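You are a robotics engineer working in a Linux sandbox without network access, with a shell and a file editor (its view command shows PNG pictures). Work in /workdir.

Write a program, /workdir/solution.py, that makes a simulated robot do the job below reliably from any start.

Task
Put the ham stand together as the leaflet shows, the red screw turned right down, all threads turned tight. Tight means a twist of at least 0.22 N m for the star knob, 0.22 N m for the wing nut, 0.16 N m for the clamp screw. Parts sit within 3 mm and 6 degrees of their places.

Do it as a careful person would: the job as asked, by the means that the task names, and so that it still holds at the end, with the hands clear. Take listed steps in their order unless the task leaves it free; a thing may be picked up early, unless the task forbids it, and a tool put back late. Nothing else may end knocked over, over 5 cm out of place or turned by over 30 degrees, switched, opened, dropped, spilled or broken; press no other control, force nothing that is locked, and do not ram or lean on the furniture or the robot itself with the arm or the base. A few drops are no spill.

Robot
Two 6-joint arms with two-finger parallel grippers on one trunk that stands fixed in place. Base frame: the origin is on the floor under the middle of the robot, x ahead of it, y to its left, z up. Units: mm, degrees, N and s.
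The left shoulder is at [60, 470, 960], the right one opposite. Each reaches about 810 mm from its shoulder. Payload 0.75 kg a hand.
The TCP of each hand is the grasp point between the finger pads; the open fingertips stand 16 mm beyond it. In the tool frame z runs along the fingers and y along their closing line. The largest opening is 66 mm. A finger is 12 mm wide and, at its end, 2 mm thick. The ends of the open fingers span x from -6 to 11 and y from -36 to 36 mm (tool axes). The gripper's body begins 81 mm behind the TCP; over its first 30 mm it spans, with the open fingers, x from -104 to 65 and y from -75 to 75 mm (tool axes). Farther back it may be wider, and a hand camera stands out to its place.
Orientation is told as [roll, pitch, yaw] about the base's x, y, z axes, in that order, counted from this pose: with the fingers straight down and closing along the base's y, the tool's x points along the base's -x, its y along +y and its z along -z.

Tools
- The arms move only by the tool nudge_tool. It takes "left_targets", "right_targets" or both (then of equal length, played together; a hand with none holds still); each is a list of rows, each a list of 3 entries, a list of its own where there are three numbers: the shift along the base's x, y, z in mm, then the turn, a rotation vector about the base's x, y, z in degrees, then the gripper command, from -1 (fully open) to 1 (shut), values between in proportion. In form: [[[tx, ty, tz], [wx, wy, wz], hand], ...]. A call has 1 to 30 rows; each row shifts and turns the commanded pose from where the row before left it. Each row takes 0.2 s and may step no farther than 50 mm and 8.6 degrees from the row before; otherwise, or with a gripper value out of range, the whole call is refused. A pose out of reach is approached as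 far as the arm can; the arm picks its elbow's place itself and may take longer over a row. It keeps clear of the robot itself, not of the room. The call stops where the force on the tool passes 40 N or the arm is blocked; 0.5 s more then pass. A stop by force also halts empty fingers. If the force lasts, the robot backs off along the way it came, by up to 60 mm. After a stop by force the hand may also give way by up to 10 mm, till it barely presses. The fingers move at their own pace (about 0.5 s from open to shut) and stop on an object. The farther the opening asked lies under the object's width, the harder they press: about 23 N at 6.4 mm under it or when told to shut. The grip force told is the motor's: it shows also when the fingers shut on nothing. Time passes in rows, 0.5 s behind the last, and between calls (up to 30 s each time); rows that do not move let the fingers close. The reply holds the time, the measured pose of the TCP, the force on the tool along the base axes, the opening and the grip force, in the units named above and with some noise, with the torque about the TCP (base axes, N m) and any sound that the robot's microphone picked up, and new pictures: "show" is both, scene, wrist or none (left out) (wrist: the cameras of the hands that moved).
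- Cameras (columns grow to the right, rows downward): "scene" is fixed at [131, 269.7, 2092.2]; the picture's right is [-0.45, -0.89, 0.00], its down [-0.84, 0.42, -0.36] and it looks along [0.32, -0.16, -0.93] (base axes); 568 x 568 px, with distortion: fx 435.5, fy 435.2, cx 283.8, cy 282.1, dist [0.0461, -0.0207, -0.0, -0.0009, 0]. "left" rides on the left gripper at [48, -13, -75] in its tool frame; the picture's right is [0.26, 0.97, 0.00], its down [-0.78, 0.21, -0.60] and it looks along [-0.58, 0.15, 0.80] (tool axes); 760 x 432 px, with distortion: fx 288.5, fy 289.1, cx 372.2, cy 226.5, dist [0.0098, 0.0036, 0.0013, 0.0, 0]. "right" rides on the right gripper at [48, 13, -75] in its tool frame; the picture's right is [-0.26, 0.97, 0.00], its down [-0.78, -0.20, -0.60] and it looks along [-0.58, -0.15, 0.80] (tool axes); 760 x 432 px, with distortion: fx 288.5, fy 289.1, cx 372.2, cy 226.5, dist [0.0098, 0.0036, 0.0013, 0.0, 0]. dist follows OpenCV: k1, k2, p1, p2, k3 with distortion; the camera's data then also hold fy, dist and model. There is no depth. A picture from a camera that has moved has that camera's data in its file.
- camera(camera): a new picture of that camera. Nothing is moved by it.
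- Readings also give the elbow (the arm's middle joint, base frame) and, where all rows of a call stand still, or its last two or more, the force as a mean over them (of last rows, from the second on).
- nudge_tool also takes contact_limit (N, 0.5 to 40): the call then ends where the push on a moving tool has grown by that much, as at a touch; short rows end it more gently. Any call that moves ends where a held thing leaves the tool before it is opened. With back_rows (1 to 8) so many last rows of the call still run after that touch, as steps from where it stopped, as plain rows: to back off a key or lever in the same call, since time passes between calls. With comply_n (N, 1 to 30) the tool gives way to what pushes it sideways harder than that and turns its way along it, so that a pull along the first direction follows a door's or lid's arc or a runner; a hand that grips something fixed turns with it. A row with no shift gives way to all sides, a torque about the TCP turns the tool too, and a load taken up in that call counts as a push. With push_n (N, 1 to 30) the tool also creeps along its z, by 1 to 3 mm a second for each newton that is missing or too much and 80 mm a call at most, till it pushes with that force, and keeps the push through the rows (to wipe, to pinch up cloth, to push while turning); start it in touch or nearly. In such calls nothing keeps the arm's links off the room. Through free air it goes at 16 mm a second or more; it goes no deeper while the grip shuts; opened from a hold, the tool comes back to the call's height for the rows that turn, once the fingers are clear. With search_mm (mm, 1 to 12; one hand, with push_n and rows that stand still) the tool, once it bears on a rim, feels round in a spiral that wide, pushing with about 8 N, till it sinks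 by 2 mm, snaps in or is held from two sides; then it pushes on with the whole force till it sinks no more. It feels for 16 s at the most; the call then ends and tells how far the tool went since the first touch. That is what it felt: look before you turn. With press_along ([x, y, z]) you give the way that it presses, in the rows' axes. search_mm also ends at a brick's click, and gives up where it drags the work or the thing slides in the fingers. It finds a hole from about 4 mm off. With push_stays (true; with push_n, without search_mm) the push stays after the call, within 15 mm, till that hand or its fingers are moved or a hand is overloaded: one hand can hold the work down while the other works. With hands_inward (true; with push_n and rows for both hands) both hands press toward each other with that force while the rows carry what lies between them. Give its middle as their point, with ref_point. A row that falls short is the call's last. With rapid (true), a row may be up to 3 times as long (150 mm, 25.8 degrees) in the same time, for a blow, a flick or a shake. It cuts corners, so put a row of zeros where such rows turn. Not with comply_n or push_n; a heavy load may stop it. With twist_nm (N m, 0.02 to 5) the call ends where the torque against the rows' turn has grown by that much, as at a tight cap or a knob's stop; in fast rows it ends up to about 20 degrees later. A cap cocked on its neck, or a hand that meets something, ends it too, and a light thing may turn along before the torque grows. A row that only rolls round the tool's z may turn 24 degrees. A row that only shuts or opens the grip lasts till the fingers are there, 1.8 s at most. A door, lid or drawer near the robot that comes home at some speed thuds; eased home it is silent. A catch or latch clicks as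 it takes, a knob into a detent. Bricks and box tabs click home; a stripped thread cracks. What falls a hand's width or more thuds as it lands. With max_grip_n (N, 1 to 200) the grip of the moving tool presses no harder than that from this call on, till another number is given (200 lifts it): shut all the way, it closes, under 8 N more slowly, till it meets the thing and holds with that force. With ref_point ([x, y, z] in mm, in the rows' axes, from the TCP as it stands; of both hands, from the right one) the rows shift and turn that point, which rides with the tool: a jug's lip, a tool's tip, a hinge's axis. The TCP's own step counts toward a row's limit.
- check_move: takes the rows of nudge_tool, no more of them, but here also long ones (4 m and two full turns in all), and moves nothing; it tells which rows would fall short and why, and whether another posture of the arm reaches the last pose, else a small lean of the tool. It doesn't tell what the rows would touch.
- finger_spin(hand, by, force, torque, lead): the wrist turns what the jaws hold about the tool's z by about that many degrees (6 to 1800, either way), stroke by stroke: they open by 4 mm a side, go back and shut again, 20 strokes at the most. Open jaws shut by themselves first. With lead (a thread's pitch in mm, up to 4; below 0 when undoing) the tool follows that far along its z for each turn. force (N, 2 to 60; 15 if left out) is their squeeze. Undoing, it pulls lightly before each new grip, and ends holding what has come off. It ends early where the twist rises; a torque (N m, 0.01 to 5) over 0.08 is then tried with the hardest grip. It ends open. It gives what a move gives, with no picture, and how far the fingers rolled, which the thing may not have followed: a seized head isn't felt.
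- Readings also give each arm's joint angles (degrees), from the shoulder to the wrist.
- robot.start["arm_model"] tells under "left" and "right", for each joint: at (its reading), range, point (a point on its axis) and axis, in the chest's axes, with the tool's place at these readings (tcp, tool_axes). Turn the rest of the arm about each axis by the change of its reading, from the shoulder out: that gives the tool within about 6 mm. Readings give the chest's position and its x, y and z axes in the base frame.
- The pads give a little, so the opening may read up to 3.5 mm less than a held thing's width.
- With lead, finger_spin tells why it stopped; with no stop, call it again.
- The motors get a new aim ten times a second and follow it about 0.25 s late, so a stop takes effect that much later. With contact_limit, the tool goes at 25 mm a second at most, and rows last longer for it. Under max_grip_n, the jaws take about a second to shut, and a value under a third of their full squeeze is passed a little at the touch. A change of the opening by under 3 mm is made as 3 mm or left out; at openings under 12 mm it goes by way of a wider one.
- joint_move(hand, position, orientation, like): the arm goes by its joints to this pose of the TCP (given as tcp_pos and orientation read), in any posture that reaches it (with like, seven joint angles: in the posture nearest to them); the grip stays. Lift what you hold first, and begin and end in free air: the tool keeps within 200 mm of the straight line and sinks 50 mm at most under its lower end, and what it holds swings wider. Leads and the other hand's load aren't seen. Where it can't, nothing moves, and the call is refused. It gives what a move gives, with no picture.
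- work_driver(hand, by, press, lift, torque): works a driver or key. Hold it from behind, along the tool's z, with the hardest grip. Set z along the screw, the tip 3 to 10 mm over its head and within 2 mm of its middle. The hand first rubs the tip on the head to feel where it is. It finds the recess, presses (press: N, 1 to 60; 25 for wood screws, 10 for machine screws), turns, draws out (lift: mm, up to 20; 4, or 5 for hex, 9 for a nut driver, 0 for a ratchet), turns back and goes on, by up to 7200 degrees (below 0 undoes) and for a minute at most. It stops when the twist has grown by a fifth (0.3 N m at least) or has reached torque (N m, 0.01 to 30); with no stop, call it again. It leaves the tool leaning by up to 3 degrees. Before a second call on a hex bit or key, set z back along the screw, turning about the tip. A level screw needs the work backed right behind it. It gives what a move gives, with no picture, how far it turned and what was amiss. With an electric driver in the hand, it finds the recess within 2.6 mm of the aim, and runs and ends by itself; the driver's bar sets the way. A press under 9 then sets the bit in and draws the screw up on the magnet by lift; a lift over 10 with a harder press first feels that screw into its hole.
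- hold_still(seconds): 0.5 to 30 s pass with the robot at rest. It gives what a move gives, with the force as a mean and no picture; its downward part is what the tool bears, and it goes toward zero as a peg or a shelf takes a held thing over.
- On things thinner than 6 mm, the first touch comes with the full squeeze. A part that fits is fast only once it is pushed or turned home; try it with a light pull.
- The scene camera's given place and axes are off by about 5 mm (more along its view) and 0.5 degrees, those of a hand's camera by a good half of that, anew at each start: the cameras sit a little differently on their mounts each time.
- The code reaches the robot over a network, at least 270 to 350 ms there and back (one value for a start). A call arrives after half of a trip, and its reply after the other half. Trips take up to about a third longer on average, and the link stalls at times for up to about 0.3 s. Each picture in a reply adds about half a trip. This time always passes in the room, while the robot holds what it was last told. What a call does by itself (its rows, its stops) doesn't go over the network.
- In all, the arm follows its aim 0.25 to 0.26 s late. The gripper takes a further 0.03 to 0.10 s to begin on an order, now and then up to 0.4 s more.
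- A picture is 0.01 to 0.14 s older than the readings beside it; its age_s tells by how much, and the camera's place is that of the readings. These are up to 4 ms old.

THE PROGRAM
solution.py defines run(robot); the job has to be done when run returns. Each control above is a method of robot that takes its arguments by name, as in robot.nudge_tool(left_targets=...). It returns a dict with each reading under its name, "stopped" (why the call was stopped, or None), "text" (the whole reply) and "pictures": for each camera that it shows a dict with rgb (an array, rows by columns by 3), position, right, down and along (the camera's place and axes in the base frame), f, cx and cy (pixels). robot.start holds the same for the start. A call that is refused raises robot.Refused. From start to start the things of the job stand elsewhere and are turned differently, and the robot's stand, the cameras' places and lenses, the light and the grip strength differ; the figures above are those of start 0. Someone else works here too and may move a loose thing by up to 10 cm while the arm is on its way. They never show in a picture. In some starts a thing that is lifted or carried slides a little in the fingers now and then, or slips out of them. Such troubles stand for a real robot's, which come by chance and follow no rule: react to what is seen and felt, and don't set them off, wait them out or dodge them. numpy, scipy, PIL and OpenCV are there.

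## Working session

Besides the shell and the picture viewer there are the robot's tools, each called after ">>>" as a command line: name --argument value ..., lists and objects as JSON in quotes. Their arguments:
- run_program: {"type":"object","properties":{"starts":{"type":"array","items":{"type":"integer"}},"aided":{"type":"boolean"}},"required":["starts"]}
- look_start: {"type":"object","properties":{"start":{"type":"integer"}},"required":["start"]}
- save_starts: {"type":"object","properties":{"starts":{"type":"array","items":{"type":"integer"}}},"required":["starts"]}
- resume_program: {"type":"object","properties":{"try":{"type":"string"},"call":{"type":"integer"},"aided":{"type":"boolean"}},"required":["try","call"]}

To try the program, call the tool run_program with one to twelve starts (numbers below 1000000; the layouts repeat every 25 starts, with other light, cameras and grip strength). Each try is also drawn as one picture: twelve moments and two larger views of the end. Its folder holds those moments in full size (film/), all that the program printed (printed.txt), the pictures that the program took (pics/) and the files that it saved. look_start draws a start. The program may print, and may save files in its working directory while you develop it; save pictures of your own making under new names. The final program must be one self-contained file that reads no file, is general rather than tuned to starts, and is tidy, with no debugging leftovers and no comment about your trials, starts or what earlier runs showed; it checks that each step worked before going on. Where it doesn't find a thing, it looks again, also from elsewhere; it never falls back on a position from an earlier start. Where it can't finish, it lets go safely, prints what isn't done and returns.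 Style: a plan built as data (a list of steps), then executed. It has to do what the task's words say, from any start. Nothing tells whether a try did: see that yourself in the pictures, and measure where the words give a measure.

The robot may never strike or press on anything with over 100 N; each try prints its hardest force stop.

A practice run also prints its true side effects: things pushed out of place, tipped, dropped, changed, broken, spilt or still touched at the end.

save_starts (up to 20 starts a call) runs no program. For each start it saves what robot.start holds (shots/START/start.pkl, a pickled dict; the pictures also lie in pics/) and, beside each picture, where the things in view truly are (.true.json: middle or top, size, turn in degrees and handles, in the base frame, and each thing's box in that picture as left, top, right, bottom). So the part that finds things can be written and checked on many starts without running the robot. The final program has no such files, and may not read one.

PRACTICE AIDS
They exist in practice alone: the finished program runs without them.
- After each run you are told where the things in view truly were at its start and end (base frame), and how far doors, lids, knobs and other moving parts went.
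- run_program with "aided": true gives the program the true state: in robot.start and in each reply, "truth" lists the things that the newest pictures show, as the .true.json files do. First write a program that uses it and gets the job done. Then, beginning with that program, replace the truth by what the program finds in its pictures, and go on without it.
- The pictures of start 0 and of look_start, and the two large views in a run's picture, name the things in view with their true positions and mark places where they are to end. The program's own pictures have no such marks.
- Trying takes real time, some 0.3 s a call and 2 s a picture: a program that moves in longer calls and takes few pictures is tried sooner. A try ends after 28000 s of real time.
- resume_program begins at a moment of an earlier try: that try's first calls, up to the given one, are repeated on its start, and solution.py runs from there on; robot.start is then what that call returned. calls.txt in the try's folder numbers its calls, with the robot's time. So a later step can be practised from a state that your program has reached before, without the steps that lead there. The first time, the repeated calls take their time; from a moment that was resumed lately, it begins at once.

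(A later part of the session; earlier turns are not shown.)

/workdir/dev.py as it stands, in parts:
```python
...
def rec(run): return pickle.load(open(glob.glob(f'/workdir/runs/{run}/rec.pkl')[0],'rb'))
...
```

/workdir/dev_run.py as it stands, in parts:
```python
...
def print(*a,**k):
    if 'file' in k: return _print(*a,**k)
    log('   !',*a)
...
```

```bash
cd /workdir; tail -3 train3.log; cut -c1-190 runs/015_start2/log.txt | head -90
```

```text
58000 [0.5612 0.0329] [0.2962 0.0115] 12624
60000 [0.5618 0.0317] [0.2893 0.0117] 13077
62000 [0.5564 0.0311] [0.2959 0.0117] 13509
[77 188] spot 24 views; odd [('screw', array([  89., -454.,   22.]), ''), ('nut', array([  18., -404.,   17.]), 'truth-141.3+211.4-9.7 tilt 121/74')] missing []
[78 191] CHECKPOINT next [0] cpu 31 mem 329
[78 191] STEP 0 cradle foot on the studs
[82 198]   board [ 0.1 -0.1  0.3] yaw 0.05
[84 203]   locate v38 True moved 1.4 0.98/0.89 truth-0.4-0.0-0.6 tilt 0/0
[87 213]   locate v39 True moved 1.8 0.78/0.92 truth+0.1+0.1-0.6 tilt 0/0
[101 246] spot 4 views; odd [('nut', array([-123., -194.,    8.]), 'truth+0.3+0.6-0.7 tilt 121/121')] missing []
[101 246]    ! cradle foot on the studs: a nut beside it has been moved
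[103 250]   locate v47 True moved 1.7 0.83/0.89 truth+0.2-0.6-0.1 tilt 0/0
[105 256]   locate v48 True moved 0.9 0.82/0.93 truth-0.0+0.2-0.0 tilt 0/0
[105 256]   pick right at [  -2. -310.   29.] cost 0.1 pinch 0 tilt 30 hold (5.2 0.0 23.9|-0 -150 -0)
[113 266]   hold v49 open 23.6/24.0 shift(tool) [-0.1  0.1  0.6] [ 0. -0. -0.] 0.78/0.78 truth-0.6+0.6+0.8 tilt 1/1
[116 278]   hold v50 open 23.6/24.0 shift(tool) [-0.   0.5  0.1] [-0. -0.  0.] 0.49/0.76 truth+0.4-0.1+0.3 tilt 0/0
[116 278]   board [-0.5 -0.5  0.3] yaw 0.10
[125 291]   enter True calls 9 tilt 31 off (0.9 -0.3 -4.8|0 0 -0) F [ 0.5 -0.2  0.1]
[127 292]   hold v51 open 23.6/24.0 shift(tool) [0.3 0.1 0. ] [0. 1. 0.] 0.67/0.83 truth+0.6+0.7+0.0 tilt 1/1
[127 292]   let go at (-0.3 -144.7 35.0|2 0 -180) F [0.9 0.5 0.6]
[134 304]   confirm v53 True 0.87/0.91 (-0.2 0.7 -0.1|-0 0 -0) truth+0.3+1.5-0.2 tilt 0/0
[135 306] CHECKPOINT next [1] cpu 39 mem 367
[135 306] STEP 1 far wing nut
[139 312]   board [-0.1  0.3  0.3] yaw -0.01
[141 330]   locate v56 True moved 1.2 0.76/0.76 truth+0.6+1.2-1.3 tilt 121/120
[143 334]   locate v57 True moved 1.7 0.69/0.73 truth+0.8+0.5-0.3 tilt 121/118
[143 334]   pick right at [-124. -193.    7.] cost 18.7 pinch 2 tilt 29 hold (-2.5 17.5 5.0|90 -0 -0)
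[157 351]   hold v58 open 9.5/10.0 shift(tool) [-2.9  0.2  3.5] [ 0. -1. -0.] 0.81/0.80 truth-2.0-1.5+2.8 tilt 121/119
[159 358]   hold v59 open 9.5/10.0 shift(tool) [ 0.1 -0.  -0.3] [ 0. -0.  0.] 0.80/0.84 truth-1.7+3.2+1.6 tilt 34/32
[159 358]   put down (-73.9 -390.6 13.2|29 17 58) fall 0.00 cost 15.3
[161 362]   let go at (-73.5 -390.5 12.1|29 16 58) F [0.5 0.5 1.4]
[166 373]   locate v60 True moved 5.6 0.61/0.61 truth-1.0+2.4-1.9 tilt 0/3
[168 379]   locate v61 True moved 2.0 0.54/0.64 truth-0.2+1.3-1.1 tilt 0/0
[168 379]   pick right at [ -79. -386.   19.] cost 6.3 pinch 1 tilt 15 hold (5.7 0.0 17.9|-0 -165 -0)
[177 391]   hold v62 open 14.8/16.0 shift(tool) [-3.5 -0.7  3.5] [  2. -22.  -3.] 0.54/0.60 truth-1.9-1.2+4.0 tilt 0/22
[179 397]   hold v63 open 14.8/16.0 shift(tool) [0. 0. 0.] [0. 0. 0.] 0.16/0.42 truth-0.3-1.3+4.3 tilt 21/0
[179 397]   board [-0.2  0.1  0.4] yaw -0.02
[191 414]   enter True calls 12 tilt 37 off (2.9 -0.6 -5.1|0 -0 -0) F [1.4 2.8 1.9]
[192 414]   hold v64 open 14.8/16.0 shift(tool) [0. 0. 0.] [0. 0. 0.] 0.28/0.31 truth+0.1-0.8+3.8 tilt 15/0
[193 417]   let go at (41.0 -142.8 49.0|-0 -0 156) F [-1.7 -5.1 -1.7]
[204 438]   locate v68 False moved 0.0 0.28/0.35 truth+3.0-2.2-0.8 tilt 0/0
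[204 438]    ! far wing nut: the part is not where it was
[213 461] spot 4 views; odd [('nut', array([  16., -387.,   20.]), 'truth+28.1+242.4+37.8 tilt 0/126')] missing []
[215 469]   locate v73 True moved 3.8 0.72/0.83 truth+26.1+259.6+41.2 tilt 0/84
[218 480]   locate v74 True moved 1.7 0.66/0.82 truth+25.7+259.5+41.4 tilt 0/88
[221 491]   locate v75 True moved 1.1 0.65/0.82 truth+25.9+259.3+41.5 tilt 0/90
[221 491]   pick right at [  18. -404.   16.] cost 24.7 pinch 0 tilt 27 hold (0.0 8.4 24.1|96 96 -47)
[231 504]    ! far wing nut: the hand is held up
[233 509]   locate v76 True moved 1.3 0.88/0.88 truth+26.2+259.1+40.6 tilt 0/91
[236 519]   locate v77 True moved 0.7 0.77/0.85 truth+26.0+258.7+41.0 tilt 0/92
[236 519]   pick right at [  18. -404.   17.] cost 26.0 pinch 0 tilt 28 hold (0.0 -11.4 20.1|-96 -96 -47)
[252 539]    ! far wing nut: the fingers have missed their hold
[254 545]   locate v78 True moved 29.3 0.50/0.66 truth+12.8+255.4+35.5 tilt 0/116
[256 550]   locate v79 True moved 19.6 0.40/0.66 truth+7.4+254.9+44.3 tilt 0/95
[288 614] spot 4 views; odd [] missing ['nut']
[337 724] spot 12 views; odd [] missing ['nut']
[387 841] spot 12 views; odd [] missing ['nut']
[435 947] spot 12 views; odd [] missing ['nut']
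[489 1078] spot 12 views; odd [] missing ['nut']
[489 1078]    ! far wing nut: a nut beside it has been moved
[491 1089]   locate v192 True moved 7.3 0.70/0.74 truth+7.9+253.7+42.5 tilt 0/88
[494 1100]   locate v193 True moved 1.4 0.68/0.78 truth+8.7+252.9+41.8 tilt 0/88
[494 1100]   pick right at [  35. -398.   16.] cost 25.7 pinch 0 tilt 34 hold (0.0 5.6 25.9|106 106 -36)
[512 1123]    ! far wing nut: the fingers have missed their hold
[514 1128]   locate v194 True moved 24.2 0.57/0.70 truth+8.1+238.7+38.1 tilt 0/91
[516 1137]   locate v195 True moved 4.3 0.55/0.72 truth+7.7+238.0+40.4 tilt 0/94
[516 1137]   pick right at [  36. -383.   18.] cost 35.1 pinch 2 tilt 18 hold (4.1 17.1 5.0|88 -24 -24)
[528 1152]   hold v196 open 9.5/10.0 shift(tool) [-0.2 -0.1  1.3] [-0. -6. -1.] 0.81/0.75 truth+6.1+236.9+13.6 tilt 0/99
[531 1162]   hold v197 open 9.5/10.0 shift(tool) [-3.3  0.3  5. ] [ -0. -12.  -0.] 0.57/0.71 truth+108.5+125.0+15.4 tilt 0/26
[533 1165]   hold v198 open 9.5/10.0 shift(tool) [ 0.8 -0.2 -4.2] [-1.  6.  0.] 0.68/0.69 truth+115.9+127.2+10.5 tilt 0/31
[535 1169]   hold v199 open 9.5/10.0 shift(tool) [-1.6  0.2  5.5] [ -0. -10.  -1.] 0.59/0.70 truth+109.7+122.2+18.5 tilt 0/26
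[537 1172]   hold v200 open 9.5/10.0 shift(tool) [-0.2  0.3  0.1] [0. 0. 0.] 0.85/0.74 truth+113.6+130.0+12.8 tilt 0/32
[537 1172]   put down (-74.1 -270.8 13.2|34 6 78) fall 0.00 cost 14.9
[539 1176]   let go at (-72.4 -270.2 12.9|34 6 78) F [-0.3  0.6  1.5]
[544 1186]   locate v201 True moved 6.8 0.61/0.60 truth+118.7+119.2+38.3 tilt 0/3
[546 1193]   locate v202 True moved 2.0 0.55/0.61 truth+119.8+118.1+39.3 tilt 0/3
[549 1202]   locate v203 True moved 0.8 0.55/0.61 truth+119.7+118.0+39.3 tilt 0/0
[549 1202]   pick right at [ -76. -263.   19.] cost 5.9 pinch 1 tilt 15 hold (5.7 0.0 17.9|-0 -165 -0)
[557 1213]   hold v204 open 14.8/16.0 shift(tool) [-0.2 -0.2 -0.3] [ 0. -0. -0.] 0.66/0.59 truth+120.6+118.3+12.0 tilt 0/1
[559 1217]   hold v205 open 14.8/16.0 shift(tool) [0. 0. 0.] [0. 0. 0.] 0.16/0.23 truth-0.0+0.7-30.8 tilt 0/1
[559 1217]   board [0.1 0.2 0.1] yaw 0.04
[580 1249]   enter False calls 21 tilt 17 off (-1.9 0.8 8.0|0 2 -0) F [ 4.3  3.4 32.2]
[582 1251]   hold v206 open 14.8/16.0 shift(tool) [0. 0. 0.] [0. 0. 0.] 0.39/0.36 truth-1.2-1.8-13.2 tilt 0/1
[584 1253]   hold v207 open 14.8/16.0 shift(tool) [0. 0. 0.] [0. 0. 0.] 0.39/0.38 truth-1.3-1.0-13.2 tilt 0/1
[584 1253]   board [-0.4  0.1  0.7] yaw -0.12
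[602 1280]    ! stopped in row 4 (right hand): the force on the tool passed its limit at 42 N (the readings are from after the stop); the commanded pose is now the measured one {} rub enter
[603 1280]   hold v208 open 14.8/16.0 shift(tool) [0. 0. 0.] [0. 0. 0.] 0.35/0.33 truth-0.6-1.3-13.0 tilt 0/1
[605 1282]   hold v209 open 14.8/16.0 shift(tool) [0. 0. 0.] [0. 0. 0.] 0.37/0.51 truth+0.1-1.4-12.7 tilt 0/0
[607 1284]   hold v210 open 14.8/16.0 shift(tool) [0. 0. 0.] [0. 0. 0.] 0.39/0.54 truth-0.7-1.3-12.6 tilt 1/0
[607 1284]   board [-0.3  0.2  0.5] yaw -0.07
[628 1317]   enter False calls 21 tilt 17 off (-1.3 0.9 6.9|0 2 -0) F [-2.1 -3.6 25.9]
[630 1318]   hold v211 open 14.8/16.0 shift(tool) [0. 0. 0.] [0. 0. 0.] 0.40/0.52 truth-0.4-1.0-12.7 tilt 0/0
[631 1325]    ! stopped in row 11 (right hand): the force on the tool passed its limit at 44 N (the readings are from after the stop); the commanded pose is now the measured one {} travel go
```

```bash
cd /workdir; cut -c1-170 runs/015_start2/log.txt | sed -n 91,104p; cat v2.py; rm -f view/*.png; M=n Z=2 python v2.py 15.2:60,61,62,63,64,65,66,67,68,205,206,211
```

```text
[631 1325]    ! far wing nut: stopped in row 11 (right hand): the force on the tool passed its limit at 44 N (the readings are from after the stop); the commanded pose is
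[634 1337]   hold v212 open 13.7/16.0 shift(tool) [0. 0. 0.] [0. 0. 0.] 0.29/0.15 truth-6.8+26.6+6.8 tilt 0/3
[634 1337]   put down (-75.0 -270.0 8.0|0 0 160) fall 0.00 cost 13.8
[635 1339]    ! stopped in row 6 (right hand): the force on the tool passed its limit at 42 N (the readings are from after the stop); the commanded pose is now the measur
[635 1339]    ! far wing nut: stopped in row 6 (right hand): the force on the tool passed its limit at 42 N (the readings are from after the stop); the commanded pose is 
[637 1344]   hold v213 open 14.1/16.0 shift(tool) [0. 0. 0.] [0. 0. 0.] 0.26/0.11 truth-2.2+26.6+8.8 tilt 0/2
[637 1344]   put down (-75.0 -270.0 8.0|0 0 160) fall 0.00 cost 13.8
[638 1346]    ! stopped in row 5 (right hand): the force on the tool passed its limit at 43 N (the readings are from after the stop); the commanded pose is now the measur
[638 1346]    ! far wing nut: stopped in row 5 (right hand): the force on the tool passed its limit at 43 N (the readings are from after the stop); the commanded pose is 
[640 1350]   hold v214 open 13.7/16.0 shift(tool) [0. 0. 0.] [0. 0. 0.] 0.27/0.13 truth-1.8+27.5+8.7 tilt 0/2
[640 1350]   put down (-75.0 -270.0 8.0|0 0 160) fall 0.00 cost 13.8
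[641 1353]    ! stopped in row 5 (right hand): the force on the tool passed its limit at 47 N (the readings are from after the stop); the commanded pose is now the measur
[641 1353]    ! far wing nut: stopped in row 5 (right hand): the force on the tool passed its limit at 47 N (the readings are from after the stop); the commanded pose is 
[643 1356]   hold v215 open 13.7/16.0 shift(tool) [0. 0. 0.] [0. 0. 0.] 0.23/0.15 truth-2.1+27.3+8.7 tilt 0/2
from label import *
ims=[]; mode=os.environ.get('M','f')
for spec in sys.argv[1:]:
    r,ns=spec.split(':'); run=r if 'start' in r else '%03d_start%s'%(int(r.split('.')[0]),r.split('.')[1]); R=rec(run)
    for n in eval('[%s]'%ns):
        v=shot(run,R,n); d=v.shot; items=[(PARTS[f[0]],f[1]) for f in d['fits']][-1:]; kind=PLAN[d['step']].kind if d['step'] is not None else None
        c=apply(items[0][1],items[0][0].middle) if items else apply(v.tool,[0,0,10]); z=float(os.environ.get('Z',1.5)); sz=(380/z,300/z)
        for it in ([items] if mode=='f' else [[],items] if mode=='b' else [[]]): im=draw(v,it,c,sz,z,1.15); cv2.putText(im,'%s %d %s'%(r,n,d['tag'][:18]),(3,14),0,.5,(255,255,0)); ims.append(im)
        if mode=='n':
            L=cv2.resize(np.argmax([v.labels[l] for l in LABELS[:-1]],0).astype(np.uint8),(760,432),interpolation=0); L[v.covered>0]=128; v.rgb=show(v.rgb,L); ims.append(draw(v,items,c,sz,z,1))
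sheet(ims,4)
```

View /workdir/view/a.png

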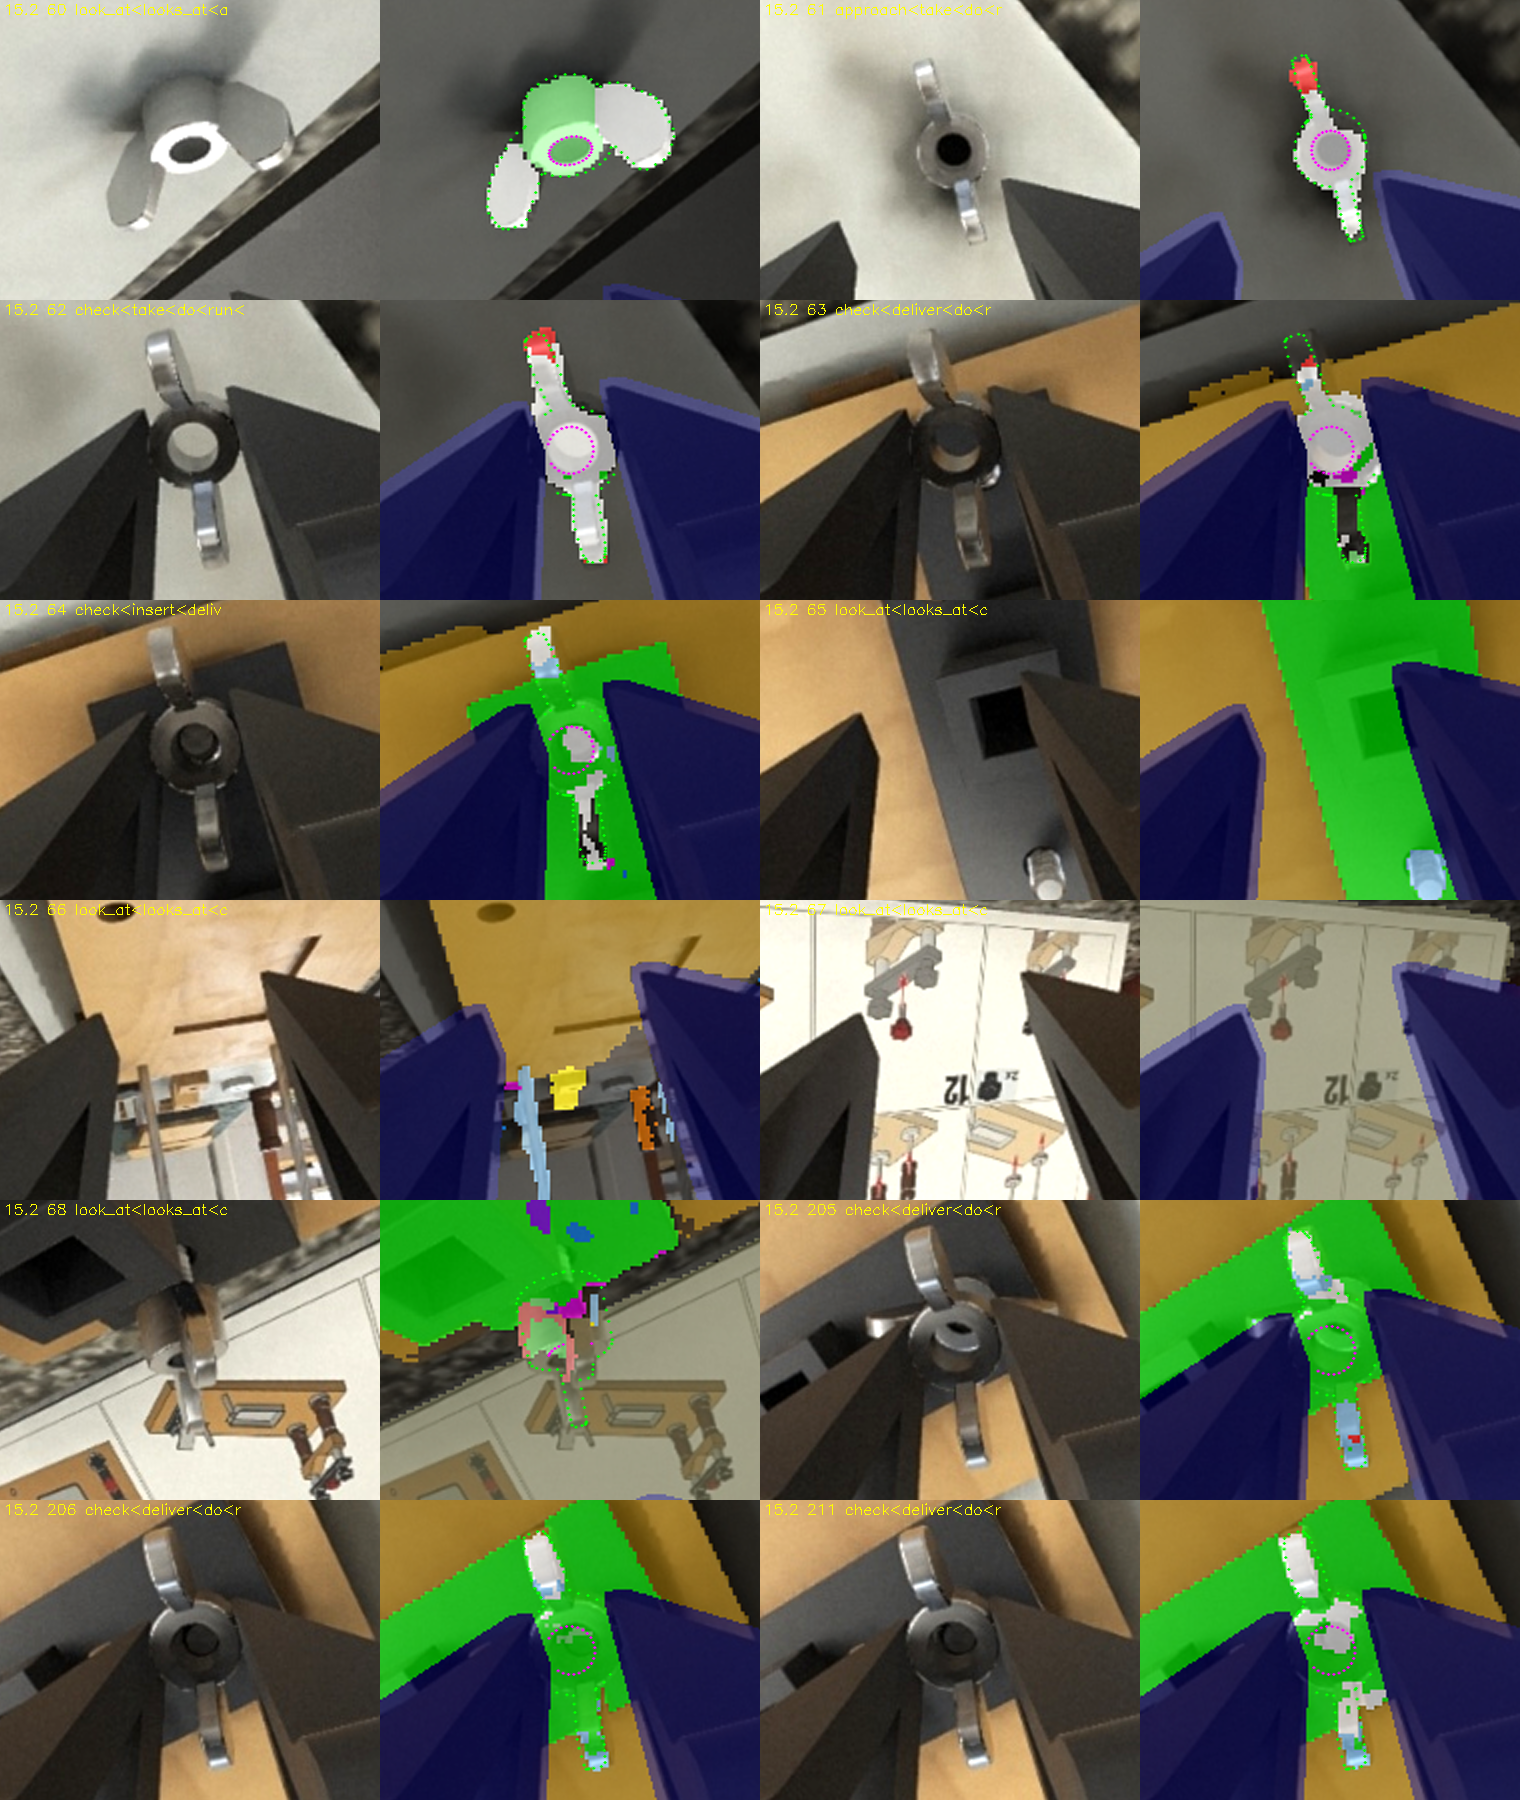

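```bash
cd /workdir; rm -f view/*.png; M=f Z=0.6 python v2.py 15.2:210,211,212,213,214,215,216,217; python - <<'E'
from dev import *
R=rec('015_start2')
for n,name,k,r in R['log']:
    if 628<=n<=638 and name!='camera':
        rows=k['right_targets']; print(n,len(rows),np.sum([x[0] for x in rows],0).round(),np.array(r['right_tcp_pos'])-R['WB'],r['right_orientation'],r['right_ft_force'],r['right_opening'],r['stopped'] and r['stopped'][:20])
        if n==631: print(np.cumsum([x[0] for x in rows],0).round()[:14].tolist()); print(r['text'][:300])
E
```

```text
628 4 [ 1. -3. -1.] [  43.4 -148.1   78. ] [3.0, 16.3, -101.8] [-2.1, -3.6, 25.9] 14.8 None
629 3 [ 4.  4. 35.] [  43.4 -147.8   78.5] [2.0, 14.5, -102.1] [-2.3, -2.3, 5.0] 14.8 None
631 11 [-113. -131.  -42.] [ -61.7 -265.1   77.6] [7.2, 13.4, -55.8] [-2.0, -0.3, -0.3] 14.1 stopped in row 11 (r
[[-8.0, -19.0, 10.0], [-20.0, -33.0, 11.0], [-32.0, -48.0, 10.0], [-46.0, -64.0, 9.0], [-61.0, -80.0, 7.0], [-78.0, -97.0, 4.0], [-95.0, -114.0, 0.0], [-114.0, -131.0, -5.0], [-113.0, -131.0, -30.0], [-113.0, -131.0, -39.0], [-113.0, -131.0, -42.0]]
clock: 1324.7
left_tcp_pos: [152.9, 633.7, 1158.5]
left_orientation: [0.1, 0.4, 60.8]
left_ft_force: [-0.5, -0.3, -0.8]
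left_wrist_torque: [0.0, 0.0, 0.02]
left_opening: 66.1
left_grasp_force: 0.0
left_joint angles: [-60.4, -28.5, 0.0, 97.7, -0.1, 111.2, 0.4]
left_elbow: [15.1, 391.0, 1251.9]
right_
632 30 [-18.  -3. -34.] [ -69.4 -271.1   59.8] [-10.0, 9.3, 124.6] [0.5, -2.9, 14.7] 14.1 None
633 7 [-1.  2. -1.] [ -61.2 -274.7   60.2] [-1.6, 18.2, 161.1] [6.1, -2.2, 15.4] 13.7 None
635 6 [-19.   9. -29.] [ -61.2 -274.7   60.2] [-1.6, 18.3, 161.1] [0.7, -0.1, 1.1] 13.7 stopped in row 6 (ri
636 3 [-22.   8. -18.] [ -65.6 -274.7   58.2] [-0.5, 17.8, 161.9] [4.9, -3.1, 12.4] 14.1 None
638 5 [-14.   9. -26.] [ -65.3 -274.6   58.2] [-0.6, 18.3, 161.8] [-0.5, 0.1, 3.2] 13.7 stopped in row 5 (ri
```

View /workdir/view/a.png

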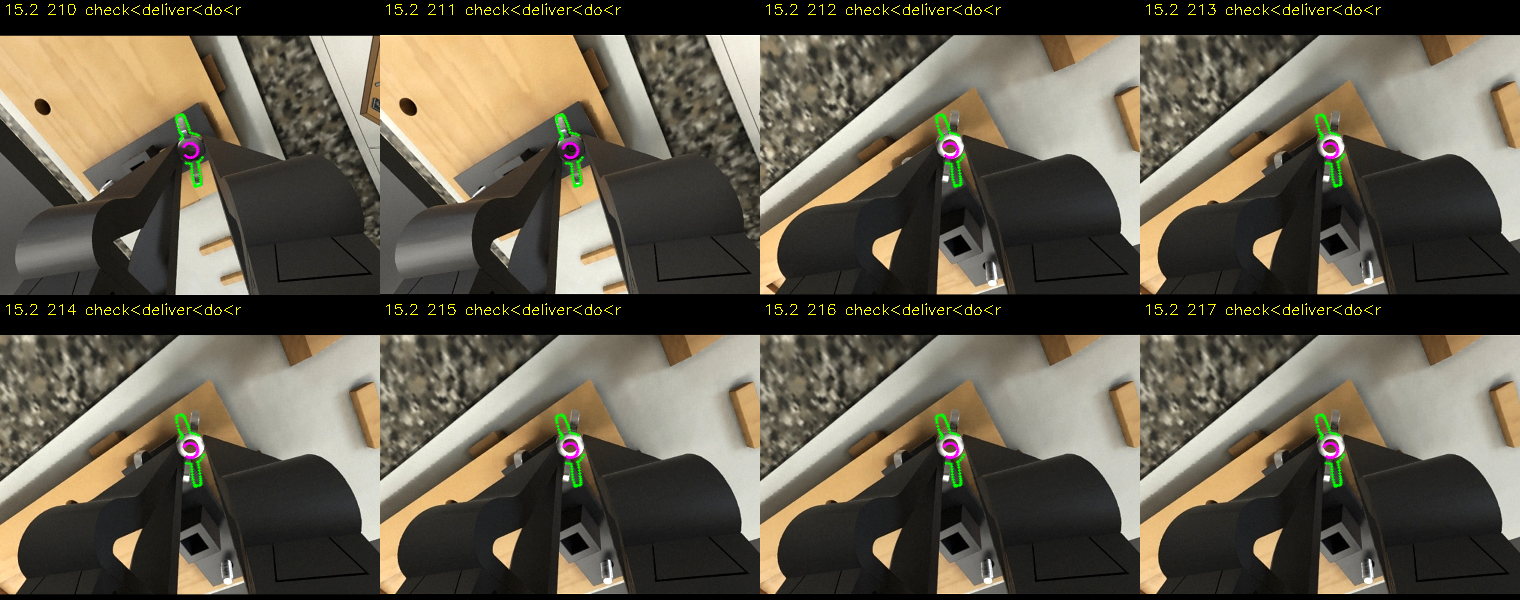

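```bash
cd /workdir; for s in 0 4 6; do echo == $s; grep -v -e 'spot 12' -e board runs/015_start$s/log.txt | sed -n '/STEP 1/,$p' | sed 's/shift(tool)//; s/  */ /g' | cut -c1-128 | head -34; done
```

```text
== 0
[125 278] STEP 1 far wing nut
[131 298] locate v47 True moved 3.6 0.62/0.65 truth+0.5-0.4-2.6 tilt 89/83
[133 304] locate v48 True moved 2.6 0.60/0.71 truth+0.7+1.3-1.4 tilt 89/82
[133 304] pick right at [-116. -356. 9.] cost 19.8 pinch 2 tilt 12 hold (-2.5 17.5 5.0|90 -0 -0)
[148 322] hold v49 open 9.7/10.0 [ 0.1 0.2 -2.2] [ 0. 11. 1.] 0.81/0.78 truth+0.5+1.5-3.2 tilt 87/83
[152 339] hold v50 open 9.7/10.0 [ 0.2 0.1 -0.2] [ 0. -1. 0.] 0.70/0.79 truth+3.8-1.4-2.0 tilt 29/26
[152 339] put down (-74.2 -270.1 12.5|22 18 79) fall 6.00 cost 16.7
[154 342] let go at (-73.7 -270.9 18.8|22 18 78) F [-0.3 0.9 1.1]
[160 356] locate v51 True moved 4.3 0.52/0.74 truth+1.2-1.3+0.8 tilt 0/7
[163 367] locate v52 True moved 2.9 0.58/0.66 truth+1.2+0.3-0.7 tilt 0/9
[163 367] pick right at [ -74. -272. 19.] cost 7.2 pinch 1 tilt 11 hold (5.7 0.0 17.9|-0 -165 -0)
[176 384] hold v53 open 15.1/16.0 [0. 0. 0.] [0. 0. 0.] 0.51/0.36 truth+0.9+1.3+1.1 tilt 8/8
[179 397] hold v54 open 15.1/16.0 [ 0.1 -0. 0.3] [-0. 1. -0.] 0.65/0.55 truth+1.7+0.3-0.7 tilt 6/1
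[186 408] enter True calls 7 tilt 15 off (-0.2 -0.4 -4.8|1 0 0) F [8. 5.3 3.5]
[187 408] hold v55 open 15.1/16.0 [0. 0. 0.] [0. 0. 0.] 0.49/0.23 truth+0.0+0.1+1.7 tilt 5/1
[188 410] let go at (42.8 -145.6 48.5|-1 1 174) F [-5.6 -4.7 -1.5]
[199 431] locate v59 False moved 0.0 0.23/0.37 truth+1.3+0.6-0.3 tilt 0/1
[199 431] ! far wing nut: the part is not where it was
[213 462] spot 4 views; odd [] missing ['nut']
[395 891] locate v154 True moved 3.0 0.73/0.82 truth-79.6+256.3+50.2 tilt 0/93
[397 896] locate v155 True moved 1.6 0.72/0.81 truth-79.4+257.1+49.5 tilt 0/92
[397 896] pick right at [ 123. -402. 8.] cost 19.9 pinch 2 tilt 15 hold (-4.1 17.1 5.0|-30 110 -110)
[408 910] hold v156 open 9.7/10.0 [-0.7 0.1 -0. ] [0. 1. 0.] 0.72/0.68 truth-79.4+257.5+22.9 tilt 0/92
[410 915] hold v157 open 9.7/10.0 [-0.1 0.1 -0.1] [-0. -1. 0.] 0.58/0.62 truth+114.6+125.0+14.1 tilt 0/26
[410 915] put down (-74.2 -270.3 12.5|17 20 39) fall 6.00 cost 15.6
[412 919] let go at (-74.4 -270.5 19.0|17 20 39) F [0.6 0.2 2. ]
[417 927] locate v158 True moved 41.5 0.64/0.70 truth+102.0+140.0+43.8 tilt 0/121
[419 937] locate v159 True moved 2.5 0.63/0.70 truth+103.8+138.9+43.1 tilt 0/120
[419 937] pick right at [ -60. -284. 15.] cost 20.3 pinch 2 tilt 31 hold (-4.1 17.1 5.0|90 6 6)
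[433 955] hold v160 open 9.7/10.0 [-1. 0.2 -0.4] [-0. -0. 0.] 0.76/0.79 truth+104.2+140.0+16.2 tilt 0/120
[437 971] hold v161 open 9.7/10.0 [ 2.2 -0. -4. ] [ 0. -1. 0.] 0.78/0.83 truth+117.0+244.6+10.1 tilt 0/26
[439 974] hold v162 open 9.7/10.0 [0. 0.1 0.1] [-0. 0. 0.] 0.73/0.84 truth+115.5+249.0+16.6 tilt 0/26
[439 974] put down (-74.3 -390.4 12.5|24 14 59) fall 6.00 cost 15.8
[441 977] let go at (-73.2 -391.0 18.3|24 13 59) F [ 0.2 -0.1 1.7]
== 4
[145 342] STEP 1 far wing nut
[151 360] locate v59 True moved 1.9 0.69/0.71 truth+0.6+1.2+0.1 tilt 121/121
[154 370] locate v60 True moved 2.3 0.69/0.76 truth+0.8+0.2+0.0 tilt 121/119
[154 370] pick right at [-124. -290. 7.] cost 17.0 pinch 2 tilt 29 hold (-2.5 17.5 5.0|90 -0 -0)
[163 383] hold v61 open 9.4/10.0 [-1.4 0.7 1.6] [-0. -6. 1.] 0.70/0.78 truth-0.4-1.6+1.8 tilt 120/119
[165 390] hold v62 open 9.4/10.0 [ 3.3 0.1 -6.1] [0. 9. 1.] 0.81/0.82 truth+4.2-2.3-1.9 tilt 26/26
[167 392] hold v63 open 9.4/10.0 [ 0.2 -0. 0.1] [ 0. -0. -0.] 0.88/0.74 truth+2.5-2.8-2.2 tilt 32/32
[167 392] put down (-73.9 -270.6 13.2|29 17 58) fall 6.00 cost 14.7
[169 396] let go at (-73.5 -271.9 18.8|29 17 58) F [-0.6 -0.7 0.4]
[174 406] locate v64 True moved 7.0 0.56/0.59 truth+0.5+0.6-0.2 tilt 0/3
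[176 413] locate v65 True moved 1.4 0.49/0.62 truth+0.1+0.5-0.6 tilt 0/0
[176 413] pick right at [ -73. -275. 19.] cost 4.7 pinch 1 tilt 0 hold (2.5 0.0 19.0|0 180 0)
[193 434] hold v66 open 14.8/16.0 [-0.6 0.3 -0. ] [ 0. -0. 0.] 0.45/0.68 truth+0.3+0.5-0.6 tilt 0/1
[195 440] hold v67 open 14.8/16.0 [0. 0. 0.] [0. 0. 0.] 0.34/0.42 truth-0.1-0.1-0.6 tilt 1/0
[203 451] enter True calls 8 tilt 0 off (-1.2 -0.0 -3.6|-0 -0 0) F [-1.5 -0.4 8.6]
[204 451] hold v68 open 14.8/16.0 [0. 0. 0.] [0. 0. 0.] 0.26/0.18 truth-0.5+0.1-1.3 tilt 0/0
[205 457] let go at (44.1 -144.4 49.1|-0 0 31) F [-5.2 -3.6 -0.6]
[216 480] locate v72 False moved 0.0 0.29/0.44 truth-0.1-0.7-0.9 tilt 0/0
[216 480] ! far wing nut: the part is not where it was
[249 546] spot 4 views; odd [] missing ['nut']
[419 922] locate v170 True moved 2.6 0.86/0.85 truth+139.9+224.6+42.5 tilt 0/92
[421 929] locate v171 True moved 2.6 0.78/0.82 truth+139.4+225.2+41.3 tilt 0/91
[421 929] pick right at [ -95. -370. 17.] cost 18.2 pinch 2 tilt 12 hold (-4.1 17.1 5.0|-30 110 -110)
[438 950] hold v172 open 9.4/10.0 [0.2 0.1 0.2] [ 0. -1. -0.] 0.78/0.76 truth+139.5+224.6+9.9 tilt 0/91
[440 956] hold v173 open 9.4/10.0 [-1.1 -0.1 -0.5] [-0. 1. 0.] 0.67/0.64 truth+91.4-167.6-12.4 tilt 0/26
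[440 956] put down (-51.2 20.0 37.5|14 24 59) fall 6.00 cost 13.9
[442 959] let go at (-51.9 21.2 42.9|14 24 59) F [0.4 0.2 1.1]
[447 968] locate v174 True moved 56.6 0.47/0.58 truth+68.6-165.1+19.9 tilt 0/128
[449 978] locate v175 True moved 12.7 0.44/0.66 truth+71.0-162.3+19.5 tilt 0/135
[452 990] locate v176 True moved 2.4 0.44/0.67 truth+70.0-162.0+19.5 tilt 0/132
[452 990] pick right at [-26. 17. 38.] cost 28.4 pinch 2 tilt 36 hold (-7.1 15.6 5.0|89 18 18)
[465 1009] ! far wing nut: the fingers have missed their hold
[467 1014] locate v177 True moved 6.8 0.48/0.44 truth+71.6-163.8+22.7 tilt 0/147
[470 1023] locate v178 False moved 0.0 0.43/0.53 truth+71.6-163.8+22.7 tilt 0/147
== 6
[137 291] STEP 1 far wing nut
[143 310] locate v53 True moved 4.1 0.72/0.72 truth+0.0-0.2-2.5 tilt 90/82
[145 315] locate v54 True moved 5.7 0.68/0.72 truth-0.0-0.4-0.3 tilt 90/94
[147 321] locate v55 True moved 1.1 0.66/0.72 truth+0.0-0.1-0.6 tilt 90/97
[147 321] pick right at [-118. -313. 9.] cost 18.8 pinch 2 tilt 15 hold (2.5 17.5 5.0|-0 127 -127)
[162 339] hold v56 open 9.5/10.0 [-0.1 -0.2 0. ] [0. 1. 0.] 0.86/0.85 truth+1.1+0.1-0.9 tilt 93/96
[164 344] hold v57 open 9.5/10.0 [0.6 0.3 0.4] [ 0. -1. 0.] 0.74/0.77 truth+1.0+0.2+0.4 tilt 22/26
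[164 344] put down (-74.2 -270.1 12.5|22 18 79) fall 6.00 cost 15.3
[166 348] let go at (-74.0 -269.5 19.9|22 18 78) F [-0.4 -2.7 0.9]
[171 356] locate v58 True moved 38.8 0.69/0.73 truth+0.4-0.4+0.1 tilt 121/117
[173 365] locate v59 True moved 2.6 0.70/0.78 truth+0.4+0.3+0.1 tilt 121/118
[173 365] pick right at [ -53. -275. 15.] cost 20.0 pinch 2 tilt 28 hold (-2.5 17.5 5.0|90 -0 -0)
[186 380] hold v60 open 9.5/10.0 [-0.9 0.3 -0.2] [-0. 0. 0.] 0.78/0.69 truth+0.8+0.8+0.7 tilt 121/118
[190 396] hold v61 open 9.5/10.0 [ 1.9 0.1 -3.6] [ 0. -1. 0.] 0.65/0.77 truth+2.6-0.6-1.9 tilt 28/26
[192 398] hold v62 open 9.5/10.0 [-0.1 0.3 0.2] [-0. 0. 0.] 0.77/0.81 truth+3.0-1.1-2.1 tilt 28/26
[192 398] put down (-74.2 -270.1 12.5|22 18 79) fall 6.00 cost 15.6
[194 402] let go at (-75.2 -269.6 18.7|22 18 79) F [0.1 0.7 1.5]
[200 414] locate v63 True moved 5.0 0.61/0.71 truth+1.4-0.8+1.1 tilt 0/0
[202 419] locate v64 True moved 2.0 0.60/0.67 truth+0.6+0.3+0.1 tilt 0/0
[202 419] pick right at [ -78. -271. 18.] cost 6.0 pinch 1 tilt 15 hold (5.7 0.0 17.9|-0 -165 -0)
[212 432] hold v65 open 14.8/16.0 [0. 0. 0.] [0. 0. 0.] 0.43/0.30 truth+0.4+0.8+0.4 tilt 0/0
[215 441] hold v66 open 14.8/16.0 [-2.6 -0.5 0.8] [ 2. -0. -1.] 0.32/0.63 truth+0.8+1.3+1.3 tilt 0/2
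[225 455] enter True calls 10 tilt 15 off (0.8 -0.3 -3.9|1 -0 0) F [-7.8 -8.1 -1.5]
[226 455] hold v67 open 14.8/16.0 [0. 0. 0.] [0. 0. 0.] 0.38/0.33 truth+0.9+1.6+1.9 tilt 3/1
[227 457] let go at (42.8 -145.4 47.2|0 -0 -117) F [2.9 4. 0.6]
[238 477] locate v71 False moved 0.0 0.23/0.37 truth+1.2+0.4+1.0 tilt 0/0
[238 477] ! far wing nut: the part is not where it was
[253 512] spot 4 views; odd [] missing ['nut']
[437 916] locate v166 True moved 0.9 0.73/0.83 truth-137.0+241.3+49.4 tilt 0/84
[439 922] locate v167 True moved 0.9 0.82/0.85 truth-136.5+241.3+49.0 tilt 0/85
[439 922] pick right at [ 181. -386. 9.] cost 20.2 pinch 2 tilt 15 hold (-0.8 17.7 5.0|-16 119 -119)
[449 934] ! far wing nut: the hand is held up
[452 945] locate v168 True moved 1.8 0.70/0.86 truth-137.6+240.9+50.1 tilt 0/87
[454 951] locate v169 True moved 1.1 0.76/0.84 truth-136.9+241.1+49.5 tilt 0/87
```

```bash
cd /workdir; cat > calls.py <<'E'
from dev import *
R=rec(sys.argv[1]); a,b=map(int,sys.argv[2:4])
for n,name,k,r in R['log']:
    if a<=n<=b:
        if name=='camera': print(n,'cam',[s['no'] for s in R['shots'] if s['n']==n]); continue
        h='right' if 'right_targets' in k else 'left'; rows=k[h+'_targets']
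        print(n,len(rows),np.sum([x[0] for x in rows],0).round(1),np.sum([x[1] for x in rows],0).round(),'->',np.array(r[h+'_tcp_pos'])-R['WB'],r[h+'_orientation'],'F',r[h+'_ft_force'],r[h+'_opening'],r['stopped'] and r['stopped'][:20] or '')
E
python calls.py 015_start6 438 449; python calls.py 015_start2 221 231; grep -A22 'hand is held' runs/015_start6/log.txt | sed 's/shift(tool)//; s/  */ /g' | cut -c1-110 | grep -v spot | sed -n 4,24p; rm -f view/*.png; M=f Z=1.5 python v2.py 15.6:166,167,168,169 15.2:75,77,78,79
```

```text
438 19 [  8.7 -12.5  19.1] [-21.  19.  79.] -> [ 174.1 -395.    63.4] [-3.3, -8.0, 98.3] F [-4.5, -0.7, -1.3] 19.1 
439 cam [167]
440 4 [ -1.7   3.8 -17.1] [ 2. -1.  2.] -> [ 172.9 -390.1   34.3] [-4.2, -10.3, 100.2] F [8.2, 1.4, 0.7] 19.1 
441 1 [ 2.9 -1.2  8.6] [-0. -1. -0.] -> [ 172.7 -391.2   38.1] [-4.0, -10.2, 100.2] F [-0.5, -0.1, -1.6] 19.1 
442 1 [1.6 0.4 0.2] [ 0. -0. -0.] -> [ 174.7 -392.    41.8] [-4.5, -10.2, 100.2] F [-2.0, -0.1, -1.9] 19.1 
443 1 [-5.5  5.6 -9. ] [-0.  1.  1.] -> [ 174.5 -390.    37.1] [-4.7, -10.2, 100.2] F [7.2, 1.3, 0.5] 19.1 
444 1 [-1.6 -0.8 -0.3] [-0.  0.  0.] -> [ 172.  -390.1   36. ] [-4.0, -10.0, 100.2] F [-0.2, 0.6, -1.7] 19.1 
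445 1 [ 5.9 -4.5  7.3] [ 1. -1. -1.] -> [ 175.8 -390.5   47.7] [-5.0, -10.4, 100.2] F [-5.6, -1.8, -0.2] 19.1 
446 1 [ -3.8  -1.8 -28.2] [-1.  2.  0.] -> [ 174.  -392.5   30.8] [-3.8, -10.1, 99.8] F [0.2, 0.5, 1.5] 19.1 
447 1 [0.4 3.4 9.2] [ 0. -1.  0.] -> [ 172.9 -392.3   29.3] [-3.5, -10.1, 100.0] F [-3.8, -0.4, -1.2] 19.1 
448 1 [0 0 0] [0 0 0] -> [ 173.  -392.3   29.5] [-3.5, -10.1, 100.0] F [-3.4, -0.4, -0.3] 19.1 
449 6 [ -0.3 -11.3  42.7] [ 0. -1. -1.] -> [ 172.4 -399.7   61.9] [-3.4, -10.0, 100.0] F [0.0, 0.6, -2.2] 19.1 
221 cam [75]
222 3 [  2.6 -10.5 -27.8] [-1. -1. -2.] -> [   4.  -388.8   41.8] [6.1, 27.1, 150.4] F [1.1, 0.8, 1.6] 52.8 
223 1 [4.4 3.2 6.6] [ 1. -1. -0.] -> [   5.2 -389.2   42.8] [6.2, 27.5, 149.7] F [-2.1, -3.3, 0.3] 52.8 
224 1 [0.  2.4 7.5] [ 1. -1.  1.] -> [   5.4 -387.1   43.4] [5.8, 27.0, 149.8] F [0.0, 0.1, -1.9] 52.8 
225 1 [ 0.  -1.9  0.6] [-1. -0. -0.] -> [   5.9 -387.8   44.3] [5.9, 27.3, 150.0] F [0.4, 0.3, -1.6] 52.8 
226 1 [-1.3  0.4 -0.7] [ 0.  0. -0.] -> [   5.7 -387.5   44.8] [5.8, 27.2, 149.8] F [1.3, 1.1, -2.0] 52.8 
227 1 [-0.7 -0.1 -0.2] [-0.  0. -0.] -> [   5.6 -387.2   46.4] [5.5, 27.3, 149.7] F [2.2, 2.0, 0.5] 52.8 
228 1 [ -2.9  -3.4 -13.8] [-1.  1. -0.] -> [   3.1 -390.1   40.9] [6.6, 27.1, 149.9] F [-0.4, -0.5, -1.0] 52.8 
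229 1 [0.5 3.3 5.5] [ 1. -1.  0.] -> [   3.2 -389.8   39.8] [6.5, 27.0, 149.8] F [0.5, -0.7, -0.4] 52.8 
230 1 [0 0 0] [0 0 0] -> [   3.2 -389.7   39.9] [6.5, 27.0, 149.8] F [0.4, 0.3, -0.5] 52.8 
231 6 [-11.2  13.6  36.9] [ 1. -1.  0.] -> [  -7.8 -377.5   70.8] [6.4, 27.1, 149.7] F [-0.2, -0.2, -2.2] 52.8 
[454 951] pick right at [ 181. -386. 8.] cost 22.0 pinch 2 tilt 3 hold (2.5 17.5 5.0|-0 127 -127)
[467 967] ! far wing nut: the hand is held up
[469 973] locate v170 True moved 8.9 0.93/0.87 truth-136.5+245.6+47.5 tilt 0/88
[472 982] locate v171 True moved 5.0 0.76/0.83 truth-137.1+244.4+49.1 tilt 0/94
[475 994] locate v172 True moved 0.9 0.58/0.75 truth-137.1+244.1+48.9 tilt 0/94
[475 994] pick right at [ 181. -389. 9.] cost 29.5 pinch 2 tilt 41 hold (-2.5 17.5 5.0|-23 115 -115)
[486 1009] ! far wing nut: the hand is held up
[488 1017] locate v173 True moved 2.5 0.74/0.82 truth-136.8+244.6+49.2 tilt 0/85
[491 1028] locate v174 True moved 1.7 0.73/0.82 truth-137.5+243.7+50.0 tilt 0/86
[491 1028] pick right at [ 182. -389. 8.] cost 30.1 pinch 2 tilt 25 hold (-2.5 17.5 5.0|90 -0 -0)
[504 1043] hold v175 open 9.5/10.0 [ 1.1 0.2 -5.7] [ -0. -12. 1.] 0.91/0.72 truth-135.7+244.1+18.6 tilt 0/73
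[507 1057] hold v176 open 9.5/10.0 [-0.6 0.3 3.7] [ 0. 9. -0.] 0.69/0.73 truth+110.9+125.6+13.3 tilt 0/26
[509 1059] hold v177 open 9.5/10.0 [0. 0. 0.] [0. 0. 0.] 0.52/0.47 truth+115.7+121.9+15.4 tilt 0/26
[509 1059] put down (-74.3 -269.6 12.5|16 27 118) fall 6.00 cost 16.2
[511 1063] let go at (-73.6 -270.7 20.0|16 27 117) F [0. 0.5 1.7]
[517 1077] locate v178 True moved 46.1 0.56/0.65 truth+99.8+115.4+45.0 tilt 0/121
[520 1091] locate v179 True moved 16.2 0.57/0.72 truth+100.1+112.7+43.4 tilt 0/124
[523 1103] locate v180 True moved 0.8 0.60/0.75 truth+100.1+112.5+43.2 tilt 0/124
[523 1103] pick right at [ -56. -257. 15.] cost 23.5 pinch 2 tilt 41 hold (-2.5 17.5 5.0|-23 115 -115)
[538 1121] hold v181 open 9.5/10.0 [-0.1 0.1 -0.1] [ 0. -0. -0.] 0.76/0.79 truth+99.6+112.8+13.4 tilt 0/124
[541 1130] hold v182 open 9.5/10.0 [-0.6 0.3 -0.2] [ 0. -1. -0.] 0.68/0.76 truth+115.5+122.3+13.1 tilt 0/25
```

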